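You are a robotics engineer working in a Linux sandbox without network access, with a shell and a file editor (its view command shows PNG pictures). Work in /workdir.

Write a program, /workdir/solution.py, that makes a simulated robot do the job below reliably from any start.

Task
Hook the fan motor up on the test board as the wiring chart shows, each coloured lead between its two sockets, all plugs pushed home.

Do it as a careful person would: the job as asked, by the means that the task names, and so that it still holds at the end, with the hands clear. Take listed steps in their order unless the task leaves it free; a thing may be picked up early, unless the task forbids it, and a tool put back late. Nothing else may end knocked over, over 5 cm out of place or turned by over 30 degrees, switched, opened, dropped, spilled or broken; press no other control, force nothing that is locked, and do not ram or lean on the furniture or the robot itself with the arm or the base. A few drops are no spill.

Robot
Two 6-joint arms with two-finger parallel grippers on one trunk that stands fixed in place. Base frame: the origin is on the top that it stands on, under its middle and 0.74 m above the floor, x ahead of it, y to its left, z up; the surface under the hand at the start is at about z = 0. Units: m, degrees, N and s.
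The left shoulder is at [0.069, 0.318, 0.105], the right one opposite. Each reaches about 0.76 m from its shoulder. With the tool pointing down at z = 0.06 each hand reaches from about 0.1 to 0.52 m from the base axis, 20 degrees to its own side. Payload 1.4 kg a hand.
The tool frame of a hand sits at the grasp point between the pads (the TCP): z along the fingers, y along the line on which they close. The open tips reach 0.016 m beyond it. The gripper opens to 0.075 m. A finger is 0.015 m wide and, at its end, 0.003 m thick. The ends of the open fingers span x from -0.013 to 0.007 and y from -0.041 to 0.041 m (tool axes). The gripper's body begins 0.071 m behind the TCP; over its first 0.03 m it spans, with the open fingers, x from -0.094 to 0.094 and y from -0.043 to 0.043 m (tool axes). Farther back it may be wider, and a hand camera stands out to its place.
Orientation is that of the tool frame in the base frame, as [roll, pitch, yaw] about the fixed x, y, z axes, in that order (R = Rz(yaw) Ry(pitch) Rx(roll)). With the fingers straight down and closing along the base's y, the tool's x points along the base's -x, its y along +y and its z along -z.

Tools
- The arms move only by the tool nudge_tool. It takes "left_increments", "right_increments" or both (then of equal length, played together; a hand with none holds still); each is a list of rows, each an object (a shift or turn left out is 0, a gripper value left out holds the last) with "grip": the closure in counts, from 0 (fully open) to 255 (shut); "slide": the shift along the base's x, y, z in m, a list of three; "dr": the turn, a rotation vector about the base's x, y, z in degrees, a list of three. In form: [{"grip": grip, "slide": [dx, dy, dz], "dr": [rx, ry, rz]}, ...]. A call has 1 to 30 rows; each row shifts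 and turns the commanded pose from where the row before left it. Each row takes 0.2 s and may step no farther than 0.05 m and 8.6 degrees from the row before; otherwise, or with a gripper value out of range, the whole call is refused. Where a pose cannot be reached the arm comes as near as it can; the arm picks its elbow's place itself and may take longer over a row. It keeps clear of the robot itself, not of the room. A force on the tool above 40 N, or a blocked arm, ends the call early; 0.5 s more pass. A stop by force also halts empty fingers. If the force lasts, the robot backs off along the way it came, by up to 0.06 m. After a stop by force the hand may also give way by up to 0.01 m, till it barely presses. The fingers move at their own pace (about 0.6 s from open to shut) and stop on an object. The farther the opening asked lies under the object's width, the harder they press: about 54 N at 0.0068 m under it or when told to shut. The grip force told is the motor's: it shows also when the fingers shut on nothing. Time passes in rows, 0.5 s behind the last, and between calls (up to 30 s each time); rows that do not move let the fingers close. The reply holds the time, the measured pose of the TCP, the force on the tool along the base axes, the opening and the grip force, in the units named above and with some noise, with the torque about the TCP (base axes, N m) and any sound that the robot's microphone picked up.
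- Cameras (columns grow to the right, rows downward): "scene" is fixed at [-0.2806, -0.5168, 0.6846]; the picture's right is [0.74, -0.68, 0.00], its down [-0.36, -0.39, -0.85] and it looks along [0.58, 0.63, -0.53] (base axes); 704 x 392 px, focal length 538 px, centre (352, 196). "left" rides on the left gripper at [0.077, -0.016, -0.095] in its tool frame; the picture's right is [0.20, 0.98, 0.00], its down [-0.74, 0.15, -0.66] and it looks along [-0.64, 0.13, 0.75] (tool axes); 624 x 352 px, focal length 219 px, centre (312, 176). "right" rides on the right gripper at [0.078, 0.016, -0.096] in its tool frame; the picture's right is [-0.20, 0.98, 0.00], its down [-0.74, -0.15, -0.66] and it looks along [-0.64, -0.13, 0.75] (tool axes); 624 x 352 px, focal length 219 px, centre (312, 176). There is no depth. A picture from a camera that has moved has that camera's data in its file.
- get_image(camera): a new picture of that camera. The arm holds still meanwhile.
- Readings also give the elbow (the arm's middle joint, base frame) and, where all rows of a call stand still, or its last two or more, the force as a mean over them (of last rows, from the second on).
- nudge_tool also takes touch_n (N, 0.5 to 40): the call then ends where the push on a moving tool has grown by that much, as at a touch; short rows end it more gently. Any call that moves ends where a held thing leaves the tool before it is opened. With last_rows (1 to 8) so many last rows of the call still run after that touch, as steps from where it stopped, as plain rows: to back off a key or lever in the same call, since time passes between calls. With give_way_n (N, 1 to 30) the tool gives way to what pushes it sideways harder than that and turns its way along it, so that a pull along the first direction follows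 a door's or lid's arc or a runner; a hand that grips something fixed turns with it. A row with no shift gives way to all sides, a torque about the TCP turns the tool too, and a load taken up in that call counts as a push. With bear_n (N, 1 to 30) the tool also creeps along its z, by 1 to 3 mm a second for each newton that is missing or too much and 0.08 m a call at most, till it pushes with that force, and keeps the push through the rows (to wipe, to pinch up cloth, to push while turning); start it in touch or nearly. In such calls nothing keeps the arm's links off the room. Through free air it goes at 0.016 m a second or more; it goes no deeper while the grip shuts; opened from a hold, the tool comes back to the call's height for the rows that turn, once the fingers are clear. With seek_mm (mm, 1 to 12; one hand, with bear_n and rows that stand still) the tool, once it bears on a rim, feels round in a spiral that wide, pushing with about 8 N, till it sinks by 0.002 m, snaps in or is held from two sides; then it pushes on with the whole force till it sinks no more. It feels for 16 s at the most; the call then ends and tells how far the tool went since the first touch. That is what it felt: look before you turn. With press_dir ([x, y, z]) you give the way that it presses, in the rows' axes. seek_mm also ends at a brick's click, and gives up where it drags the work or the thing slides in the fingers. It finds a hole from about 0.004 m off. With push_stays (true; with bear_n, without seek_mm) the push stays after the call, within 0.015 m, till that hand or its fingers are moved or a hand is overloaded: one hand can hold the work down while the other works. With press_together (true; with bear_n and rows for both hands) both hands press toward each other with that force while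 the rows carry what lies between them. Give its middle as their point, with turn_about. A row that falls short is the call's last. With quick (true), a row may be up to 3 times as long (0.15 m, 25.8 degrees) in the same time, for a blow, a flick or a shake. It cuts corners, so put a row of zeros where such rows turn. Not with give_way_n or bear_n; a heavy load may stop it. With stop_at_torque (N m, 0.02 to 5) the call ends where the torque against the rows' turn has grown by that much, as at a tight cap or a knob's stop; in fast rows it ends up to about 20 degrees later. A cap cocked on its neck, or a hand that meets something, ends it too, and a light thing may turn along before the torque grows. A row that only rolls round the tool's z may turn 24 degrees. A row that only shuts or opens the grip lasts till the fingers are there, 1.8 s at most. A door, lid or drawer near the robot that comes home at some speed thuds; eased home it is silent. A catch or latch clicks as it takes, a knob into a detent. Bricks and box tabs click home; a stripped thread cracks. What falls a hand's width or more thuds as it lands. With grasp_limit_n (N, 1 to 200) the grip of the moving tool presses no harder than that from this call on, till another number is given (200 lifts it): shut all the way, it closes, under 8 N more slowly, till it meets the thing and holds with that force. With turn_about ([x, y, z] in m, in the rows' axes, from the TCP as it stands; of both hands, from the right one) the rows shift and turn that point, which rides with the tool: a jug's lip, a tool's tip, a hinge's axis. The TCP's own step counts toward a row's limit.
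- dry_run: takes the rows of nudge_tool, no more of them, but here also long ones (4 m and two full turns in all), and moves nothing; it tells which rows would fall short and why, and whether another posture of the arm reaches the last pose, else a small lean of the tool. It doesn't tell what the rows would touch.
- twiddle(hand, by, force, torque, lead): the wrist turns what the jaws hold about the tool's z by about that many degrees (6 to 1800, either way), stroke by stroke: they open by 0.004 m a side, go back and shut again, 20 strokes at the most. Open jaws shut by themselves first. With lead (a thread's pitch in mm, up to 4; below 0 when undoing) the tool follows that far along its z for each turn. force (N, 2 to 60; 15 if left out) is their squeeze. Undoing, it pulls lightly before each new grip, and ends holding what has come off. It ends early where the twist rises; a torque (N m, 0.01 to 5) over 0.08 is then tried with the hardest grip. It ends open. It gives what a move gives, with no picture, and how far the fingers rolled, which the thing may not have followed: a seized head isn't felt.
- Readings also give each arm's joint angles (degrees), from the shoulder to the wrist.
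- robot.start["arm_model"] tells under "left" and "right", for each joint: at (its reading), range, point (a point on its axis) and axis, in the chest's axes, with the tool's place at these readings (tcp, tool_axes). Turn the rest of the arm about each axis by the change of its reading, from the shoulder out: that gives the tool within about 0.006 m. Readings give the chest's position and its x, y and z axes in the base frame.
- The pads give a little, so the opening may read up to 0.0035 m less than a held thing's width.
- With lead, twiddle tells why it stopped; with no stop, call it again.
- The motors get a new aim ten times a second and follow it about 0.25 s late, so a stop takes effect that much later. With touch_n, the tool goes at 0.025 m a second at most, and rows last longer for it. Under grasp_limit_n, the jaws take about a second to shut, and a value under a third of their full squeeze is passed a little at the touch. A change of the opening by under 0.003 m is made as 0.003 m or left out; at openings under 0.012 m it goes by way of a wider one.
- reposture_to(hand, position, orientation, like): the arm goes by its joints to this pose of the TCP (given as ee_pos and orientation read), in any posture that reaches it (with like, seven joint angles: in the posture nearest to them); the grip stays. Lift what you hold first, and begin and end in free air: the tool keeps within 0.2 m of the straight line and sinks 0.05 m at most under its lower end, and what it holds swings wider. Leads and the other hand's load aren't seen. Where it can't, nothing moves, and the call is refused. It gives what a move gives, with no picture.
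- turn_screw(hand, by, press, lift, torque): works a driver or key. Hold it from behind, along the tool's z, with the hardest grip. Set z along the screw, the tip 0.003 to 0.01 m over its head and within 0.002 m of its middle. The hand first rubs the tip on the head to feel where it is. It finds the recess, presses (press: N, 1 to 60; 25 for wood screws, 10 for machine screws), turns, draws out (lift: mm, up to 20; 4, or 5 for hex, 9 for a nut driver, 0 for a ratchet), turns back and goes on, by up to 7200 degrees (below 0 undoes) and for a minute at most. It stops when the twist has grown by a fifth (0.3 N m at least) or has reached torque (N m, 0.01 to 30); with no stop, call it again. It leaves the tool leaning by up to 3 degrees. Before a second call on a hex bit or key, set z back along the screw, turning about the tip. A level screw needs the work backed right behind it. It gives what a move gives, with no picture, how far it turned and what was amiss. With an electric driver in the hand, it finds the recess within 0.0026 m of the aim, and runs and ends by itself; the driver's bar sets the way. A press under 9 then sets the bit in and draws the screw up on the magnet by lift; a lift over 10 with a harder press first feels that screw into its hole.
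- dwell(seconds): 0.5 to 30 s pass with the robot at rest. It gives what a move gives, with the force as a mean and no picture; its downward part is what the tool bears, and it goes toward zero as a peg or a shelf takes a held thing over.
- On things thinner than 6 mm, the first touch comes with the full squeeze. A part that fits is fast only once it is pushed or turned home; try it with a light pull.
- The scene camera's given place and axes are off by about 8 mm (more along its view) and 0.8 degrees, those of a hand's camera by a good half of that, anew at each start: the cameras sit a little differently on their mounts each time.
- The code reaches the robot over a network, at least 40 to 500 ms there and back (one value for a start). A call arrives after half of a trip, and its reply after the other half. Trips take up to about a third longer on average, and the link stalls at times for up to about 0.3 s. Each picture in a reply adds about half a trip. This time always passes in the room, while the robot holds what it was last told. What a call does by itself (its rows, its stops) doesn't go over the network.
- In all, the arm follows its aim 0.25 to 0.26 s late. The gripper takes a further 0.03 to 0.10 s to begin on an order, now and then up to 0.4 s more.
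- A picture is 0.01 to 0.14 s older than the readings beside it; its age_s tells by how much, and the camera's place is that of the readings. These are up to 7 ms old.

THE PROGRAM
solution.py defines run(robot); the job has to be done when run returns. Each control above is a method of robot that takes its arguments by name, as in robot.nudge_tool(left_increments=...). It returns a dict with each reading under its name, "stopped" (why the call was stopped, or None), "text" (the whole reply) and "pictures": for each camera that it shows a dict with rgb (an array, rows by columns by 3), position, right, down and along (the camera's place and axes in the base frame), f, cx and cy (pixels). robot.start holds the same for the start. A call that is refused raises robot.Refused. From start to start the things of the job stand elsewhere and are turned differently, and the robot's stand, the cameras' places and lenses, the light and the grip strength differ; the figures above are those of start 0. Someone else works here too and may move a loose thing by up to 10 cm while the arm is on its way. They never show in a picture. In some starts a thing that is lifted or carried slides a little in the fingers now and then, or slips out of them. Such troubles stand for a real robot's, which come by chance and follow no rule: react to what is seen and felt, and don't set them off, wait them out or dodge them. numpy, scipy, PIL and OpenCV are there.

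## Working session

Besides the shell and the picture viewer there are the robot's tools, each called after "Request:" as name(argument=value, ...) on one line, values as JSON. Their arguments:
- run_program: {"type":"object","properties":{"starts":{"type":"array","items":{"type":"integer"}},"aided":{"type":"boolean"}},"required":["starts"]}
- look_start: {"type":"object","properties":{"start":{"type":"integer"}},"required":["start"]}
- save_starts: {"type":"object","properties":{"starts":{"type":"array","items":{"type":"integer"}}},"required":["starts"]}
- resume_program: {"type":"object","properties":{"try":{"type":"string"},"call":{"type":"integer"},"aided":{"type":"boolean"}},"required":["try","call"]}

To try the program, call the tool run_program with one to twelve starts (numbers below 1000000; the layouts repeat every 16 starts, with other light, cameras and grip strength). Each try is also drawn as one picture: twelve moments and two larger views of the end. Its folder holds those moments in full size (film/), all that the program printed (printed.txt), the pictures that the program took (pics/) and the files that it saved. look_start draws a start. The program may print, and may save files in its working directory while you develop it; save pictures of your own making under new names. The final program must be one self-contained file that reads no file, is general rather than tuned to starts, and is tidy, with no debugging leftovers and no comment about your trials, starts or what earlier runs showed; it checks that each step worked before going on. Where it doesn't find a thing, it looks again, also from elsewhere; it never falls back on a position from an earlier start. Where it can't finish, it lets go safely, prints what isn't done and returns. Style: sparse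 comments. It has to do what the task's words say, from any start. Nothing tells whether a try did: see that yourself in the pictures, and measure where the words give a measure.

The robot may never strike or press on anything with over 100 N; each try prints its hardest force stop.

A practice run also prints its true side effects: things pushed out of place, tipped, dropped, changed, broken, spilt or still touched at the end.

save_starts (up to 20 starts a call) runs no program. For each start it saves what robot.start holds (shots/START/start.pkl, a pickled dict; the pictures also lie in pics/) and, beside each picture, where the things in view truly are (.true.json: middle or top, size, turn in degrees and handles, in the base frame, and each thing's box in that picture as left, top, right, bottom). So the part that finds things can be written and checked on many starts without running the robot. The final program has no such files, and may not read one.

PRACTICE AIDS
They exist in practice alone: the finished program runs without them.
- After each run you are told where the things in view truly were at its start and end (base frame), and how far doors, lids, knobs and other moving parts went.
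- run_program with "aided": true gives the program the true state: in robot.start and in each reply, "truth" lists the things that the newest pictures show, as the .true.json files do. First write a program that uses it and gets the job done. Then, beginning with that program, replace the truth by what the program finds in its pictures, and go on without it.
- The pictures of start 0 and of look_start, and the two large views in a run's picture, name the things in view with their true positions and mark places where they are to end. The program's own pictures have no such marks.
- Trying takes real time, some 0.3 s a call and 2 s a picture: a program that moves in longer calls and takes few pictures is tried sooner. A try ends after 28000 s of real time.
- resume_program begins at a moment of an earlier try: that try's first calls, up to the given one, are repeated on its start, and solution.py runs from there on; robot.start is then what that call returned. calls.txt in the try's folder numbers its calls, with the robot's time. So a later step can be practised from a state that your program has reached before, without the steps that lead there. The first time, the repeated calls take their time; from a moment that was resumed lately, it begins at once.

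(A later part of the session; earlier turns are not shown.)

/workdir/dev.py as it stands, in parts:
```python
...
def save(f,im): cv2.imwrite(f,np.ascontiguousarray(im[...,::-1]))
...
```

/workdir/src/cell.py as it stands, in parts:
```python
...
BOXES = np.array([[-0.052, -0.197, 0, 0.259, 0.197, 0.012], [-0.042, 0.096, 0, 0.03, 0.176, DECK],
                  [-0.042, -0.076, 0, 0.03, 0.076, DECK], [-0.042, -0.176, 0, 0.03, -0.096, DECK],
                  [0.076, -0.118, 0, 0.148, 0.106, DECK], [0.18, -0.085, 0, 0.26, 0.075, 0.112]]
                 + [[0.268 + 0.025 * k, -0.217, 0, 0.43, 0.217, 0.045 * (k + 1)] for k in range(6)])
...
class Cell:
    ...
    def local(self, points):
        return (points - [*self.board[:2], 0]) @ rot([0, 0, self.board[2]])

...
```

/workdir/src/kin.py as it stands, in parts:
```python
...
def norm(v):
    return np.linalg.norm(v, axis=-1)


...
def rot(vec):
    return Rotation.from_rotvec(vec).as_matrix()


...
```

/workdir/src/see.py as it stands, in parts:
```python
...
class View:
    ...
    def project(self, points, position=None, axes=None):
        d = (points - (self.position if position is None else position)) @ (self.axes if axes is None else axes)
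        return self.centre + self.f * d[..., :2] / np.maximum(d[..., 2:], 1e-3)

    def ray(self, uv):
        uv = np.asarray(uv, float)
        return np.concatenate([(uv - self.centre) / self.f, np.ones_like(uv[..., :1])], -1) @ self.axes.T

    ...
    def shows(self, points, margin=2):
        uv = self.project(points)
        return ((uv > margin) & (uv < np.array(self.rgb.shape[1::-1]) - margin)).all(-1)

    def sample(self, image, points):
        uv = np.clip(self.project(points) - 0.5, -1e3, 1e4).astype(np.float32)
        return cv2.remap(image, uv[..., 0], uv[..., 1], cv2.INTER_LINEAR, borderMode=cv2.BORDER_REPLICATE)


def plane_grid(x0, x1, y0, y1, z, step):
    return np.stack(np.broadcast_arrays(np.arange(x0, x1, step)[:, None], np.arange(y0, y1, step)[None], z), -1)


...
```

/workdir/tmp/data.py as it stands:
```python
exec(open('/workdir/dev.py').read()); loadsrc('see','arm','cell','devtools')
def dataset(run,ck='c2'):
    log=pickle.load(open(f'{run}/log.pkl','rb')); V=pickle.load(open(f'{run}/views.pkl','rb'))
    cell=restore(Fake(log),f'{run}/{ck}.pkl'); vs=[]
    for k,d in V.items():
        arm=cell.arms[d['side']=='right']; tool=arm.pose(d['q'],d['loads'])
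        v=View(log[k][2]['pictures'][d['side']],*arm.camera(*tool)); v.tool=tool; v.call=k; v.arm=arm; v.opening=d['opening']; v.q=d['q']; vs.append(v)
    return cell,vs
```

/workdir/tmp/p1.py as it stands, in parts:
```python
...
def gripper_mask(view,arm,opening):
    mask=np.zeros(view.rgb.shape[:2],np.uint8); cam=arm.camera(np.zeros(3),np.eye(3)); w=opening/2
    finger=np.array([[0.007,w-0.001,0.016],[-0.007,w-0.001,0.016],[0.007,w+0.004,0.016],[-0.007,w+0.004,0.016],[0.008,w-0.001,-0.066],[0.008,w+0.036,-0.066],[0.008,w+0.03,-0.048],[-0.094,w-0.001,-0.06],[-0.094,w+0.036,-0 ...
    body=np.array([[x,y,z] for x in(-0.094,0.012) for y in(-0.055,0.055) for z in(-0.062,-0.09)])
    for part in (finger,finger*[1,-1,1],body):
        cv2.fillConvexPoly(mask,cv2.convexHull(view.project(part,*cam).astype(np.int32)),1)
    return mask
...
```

View /workdir/tmp/a.png

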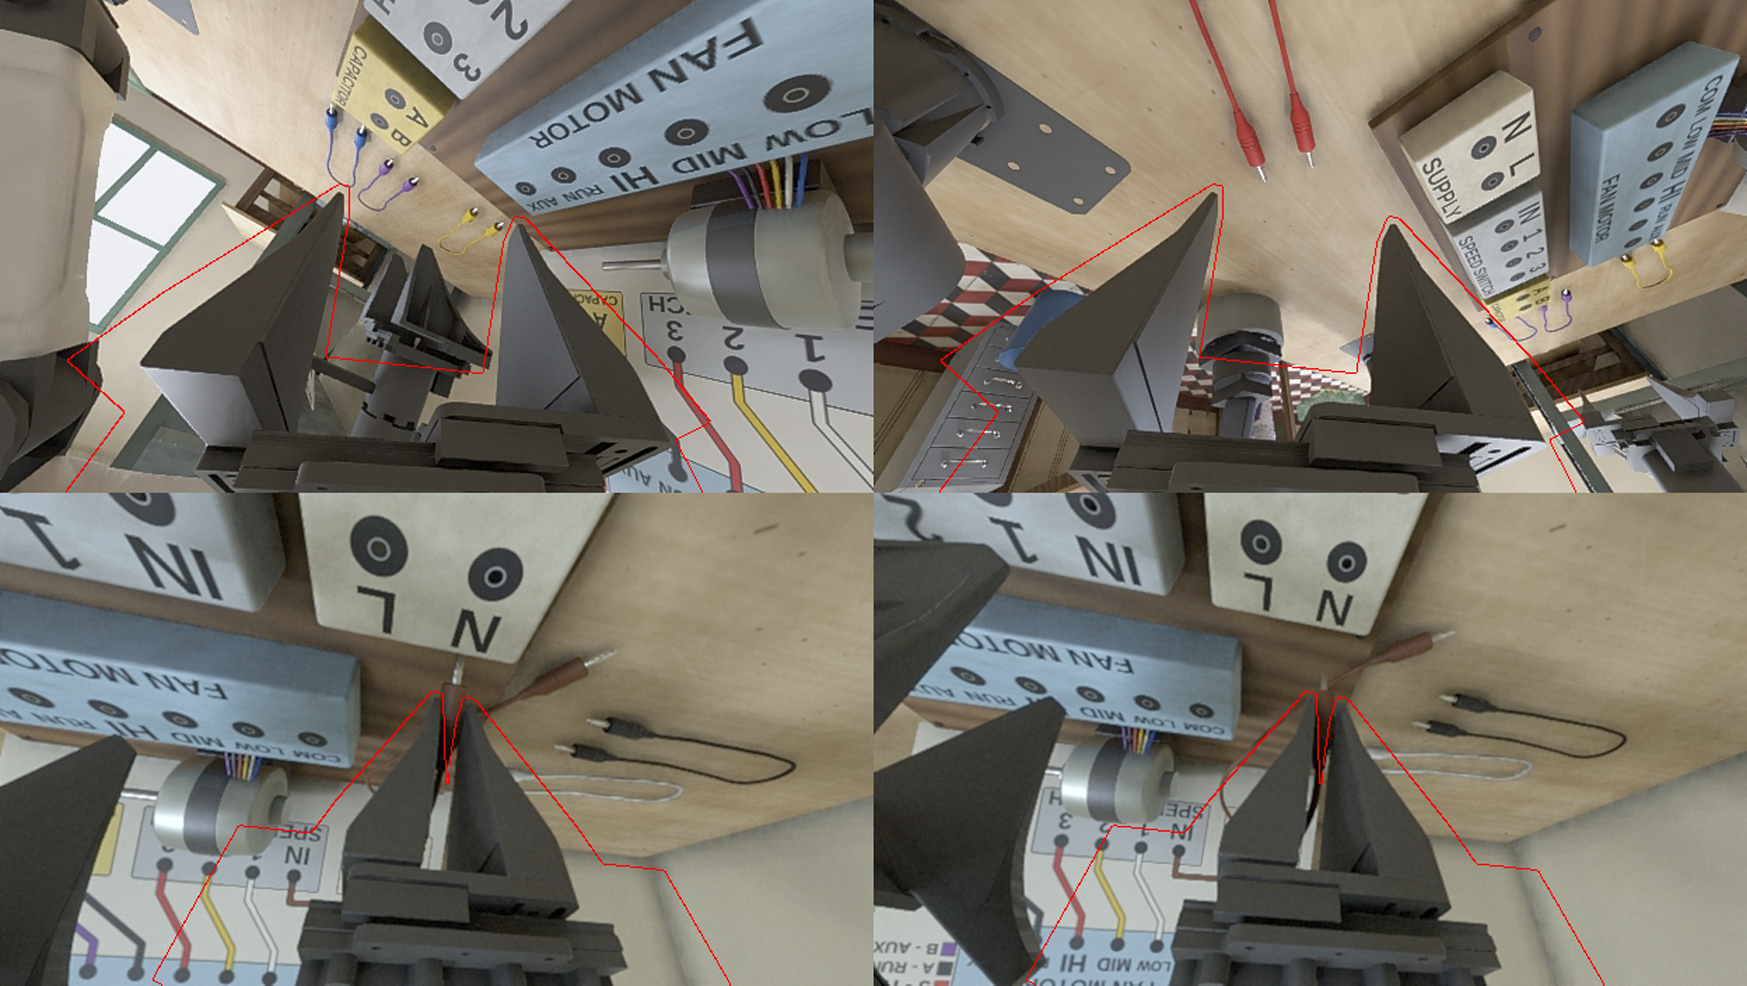

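```bash
cd /workdir && cat > tmp/p2.py <<'E'
exec(open('/workdir/tmp/data.py').read())
__name__='x'; exec(open('/workdir/tmp/p1.py').read().split('\n',1)[1])
def surfaces(cell,view,stride=4):
    h,w=view.rgb.shape[:2]; uv=np.stack(np.meshgrid(np.arange(0,w,stride),np.arange(0,h,stride)),-1)+stride/2
    eye=cell.local(view.position); d=view.ray(uv)@rot([0,0,cell.board[2]])
    boxes=np.r_[[[0.06-cell.board[0],-0.58,-1,0.42,0.58,0]],BOXES]
    t=(boxes.reshape(-1,2,3)-eye)/d[...,None,None,:]
    near,far=t.min(-2).max(-1),t.max(-2).min(-1)
    near=np.where((near<far)&(near>0),near,np.inf)
    return np.where(np.isfinite(near.min(-1)),near.argmin(-1),-1)
F=np.array([[1/3,1/3,1/3],[1,-1,0],[0,1,-1]])
S={}; P={}
for r in sorted(glob.glob('/workdir/runs/021_*')):
    cell,vs=dataset(r); s=int(r.split('start')[1])
    T=[t for t in vs[0].arm.robot.log[0][2]['truth'] if 'plug' in t['name']]
    for k,l in enumerate(vs[0].arm.robot.log):
        for t in l[2].get('truth',[]):
            if 'plug' in t['name'] and not any(norm(np.array(t['centre'])-u['centre'])<0.005 for u in T): T.append(t)
    for v in vs:
        lab=surfaces(cell,v); m=gripper_mask(v,v.arm,0.075)[2::4,2::4]; lab[m>0]=-1; L=v.log[2::4,2::4]
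        if (lab==0).sum()<1500: continue
        ref=np.median(L[lab==0],0); S.setdefault('ref',[]).append(ref@F.T)
        for k in range(1,6):
            if (lab==k).sum()>200: S.setdefault(k,[]).append((np.median(L[lab==k],0)-ref)@F.T)
        S.setdefault('table',[]).extend(((L[lab==0][::20]-ref)@F.T).tolist())
        if (lab==1).sum()>200: S.setdefault('plate',[]).extend(((L[lab==1][::20]-ref)@F.T).tolist())
        S.setdefault('grip',[]).append((np.median(v.log[320:,200:420].reshape(-1,3),0)-ref)@F.T)
        for t in T:
            c=np.array(t['centre'])
            if v.shows(c,30) and v.project(c)[1]<130 and norm(v.position-c)<0.3 and v.position[2]/norm(v.position-c)>0.6:
                g=plane_grid(c[0]-0.018,c[0]+0.018,c[1]-0.035,c[1]+0.035,0.0065,0.001); f=(v.sample(v.log,g)-ref)@F.T
                col=t['name'].split()[0]
                key={'red':f[...,1],'brown':f[...,1]-0.5*f[...,0],'black':-f[...,0]-f[...,1],'white':f[...,0]-2*f[...,2]-2*f[...,1],'blue':-f[...,2],'purple':-f[...,2],'yellow':f[...,2]}[col].astype(np.float32)
                k=cv2.GaussianBlur(key,(0,0),4); i,j=np.unravel_index(k.argmax(),k.shape)
                if 4<=i<k.shape[0]-4 and 4<=j<k.shape[1]-4: P.setdefault(col,[]).append(f[i-4:i+5,j-4:j+5].reshape(-1,3)[np.hypot(*np.mgrid[-4:5,-4:5]).ravel()<=4])
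def st(X): X=np.array(X); return f"{len(X):6d} med {np.round(np.median(X,0),2)} p5 {np.round(np.percentile(X,5,0),2)} p95 {np.round(np.percentile(X,95,0),2)}"
for k,x in S.items(): print(str(k).ljust(7),st(x))
for k,x in P.items(): print(k.ljust(7),st(np.concatenate(x)))
pickle.dump((S,P),open('/workdir/tmp/col.pkl','wb'))
im=np.full((700,1400,3),255,np.uint8); cols=dict(red=(220,0,0),brown=(120,60,20),black=(0,0,0),white=(170,170,170),blue=(0,60,255),purple=(150,0,200),yellow=(220,180,0),table=(240,200,150),plate=(0,160,0),grip=(0,200,200))
for k,X in [('table',S['table']),('plate',S['plate']),('grip',S['grip'])]+[(k,np.concatenate(x)) for k,x in P.items()]+[(k,S[k]) for k in range(2,6)]:
    for f in np.array(X)[::2]:
        cv2.circle(im,(int(300+f[1]*200),int(300-f[2]*160)),1,cols.get(k,(255,0,255)),-1); cv2.circle(im,(int(1000+f[1]*200),int(200-f[0]*200)),1,cols.get(k,(255,0,255)),-1)
save('/workdir/tmp/a.png',im)
E
python3 tmp/p2.py
```

```text
ref        248 med [4.87 0.17 0.26] p5 [4.66 0.08 0.17] p95 [5.08 0.22 0.36]
1          229 med [-0.66  0.07  0.01] p5 [-0.86  0.03 -0.08] p95 [-0.45  0.1   0.08]
2           85 med [ 0.29 -0.11 -0.16] p5 [ 0.04 -0.13 -0.2 ] p95 [ 0.49 -0.08 -0.1 ]
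3          179 med [ 0.14 -0.15 -0.26] p5 [-0.13 -0.18 -0.31] p95 [ 0.41 -0.12 -0.19]
4          115 med [ 0.11 -0.04  0.28] p5 [-0.11 -0.07  0.18] p95 [ 0.31 -0.02  0.34]
5          186 med [ 0.04 -0.28 -0.34] p5 [-0.22 -0.31 -0.4 ] p95 [ 0.23 -0.25 -0.28]
table    47906 med [-0. -0. -0.] p5 [-0.57 -0.05 -0.13] p95 [0.27 0.05 0.09]
plate    10400 med [-0.64  0.07  0.01] p5 [-1.32 -0.07 -0.18] p95 [-0.17  0.13  0.15]
grip       248 med [-0.91 -0.11 -0.2 ] p5 [-1.33 -0.15 -0.29] p95 [-0.6  -0.04 -0.05]
blue      1470 med [-0.43 -0.58 -0.86] p5 [-0.76 -0.66 -0.92] p95 [-0.17 -0.45 -0.76]
brown     1078 med [-0.71  0.27  0.1 ] p5 [-0.99  0.23  0.02] p95 [-0.57  0.32  0.18]
red        343 med [-0.67  1.02 -0.15] p5 [-0.96  0.89 -0.2 ] p95 [-0.51  1.1  -0.09]
yellow     147 med [-0.22  0.03  1.16] p5 [-0.53 -0.    0.78] p95 [0.04 0.07 1.35]
purple      49 med [-0.27  0.29 -1.  ] p5 [-0.65  0.24 -1.04] p95 [-0.12  0.34 -0.95]
white      147 med [ 0.39 -0.14 -0.24] p5 [ 0.31 -0.15 -0.26] p95 [ 0.46 -0.12 -0.22]
black       98 med [-1.11 -0.12 -0.24] p5 [-1.28 -0.14 -0.28] p95 [-0.83 -0.1  -0.2 ]
```

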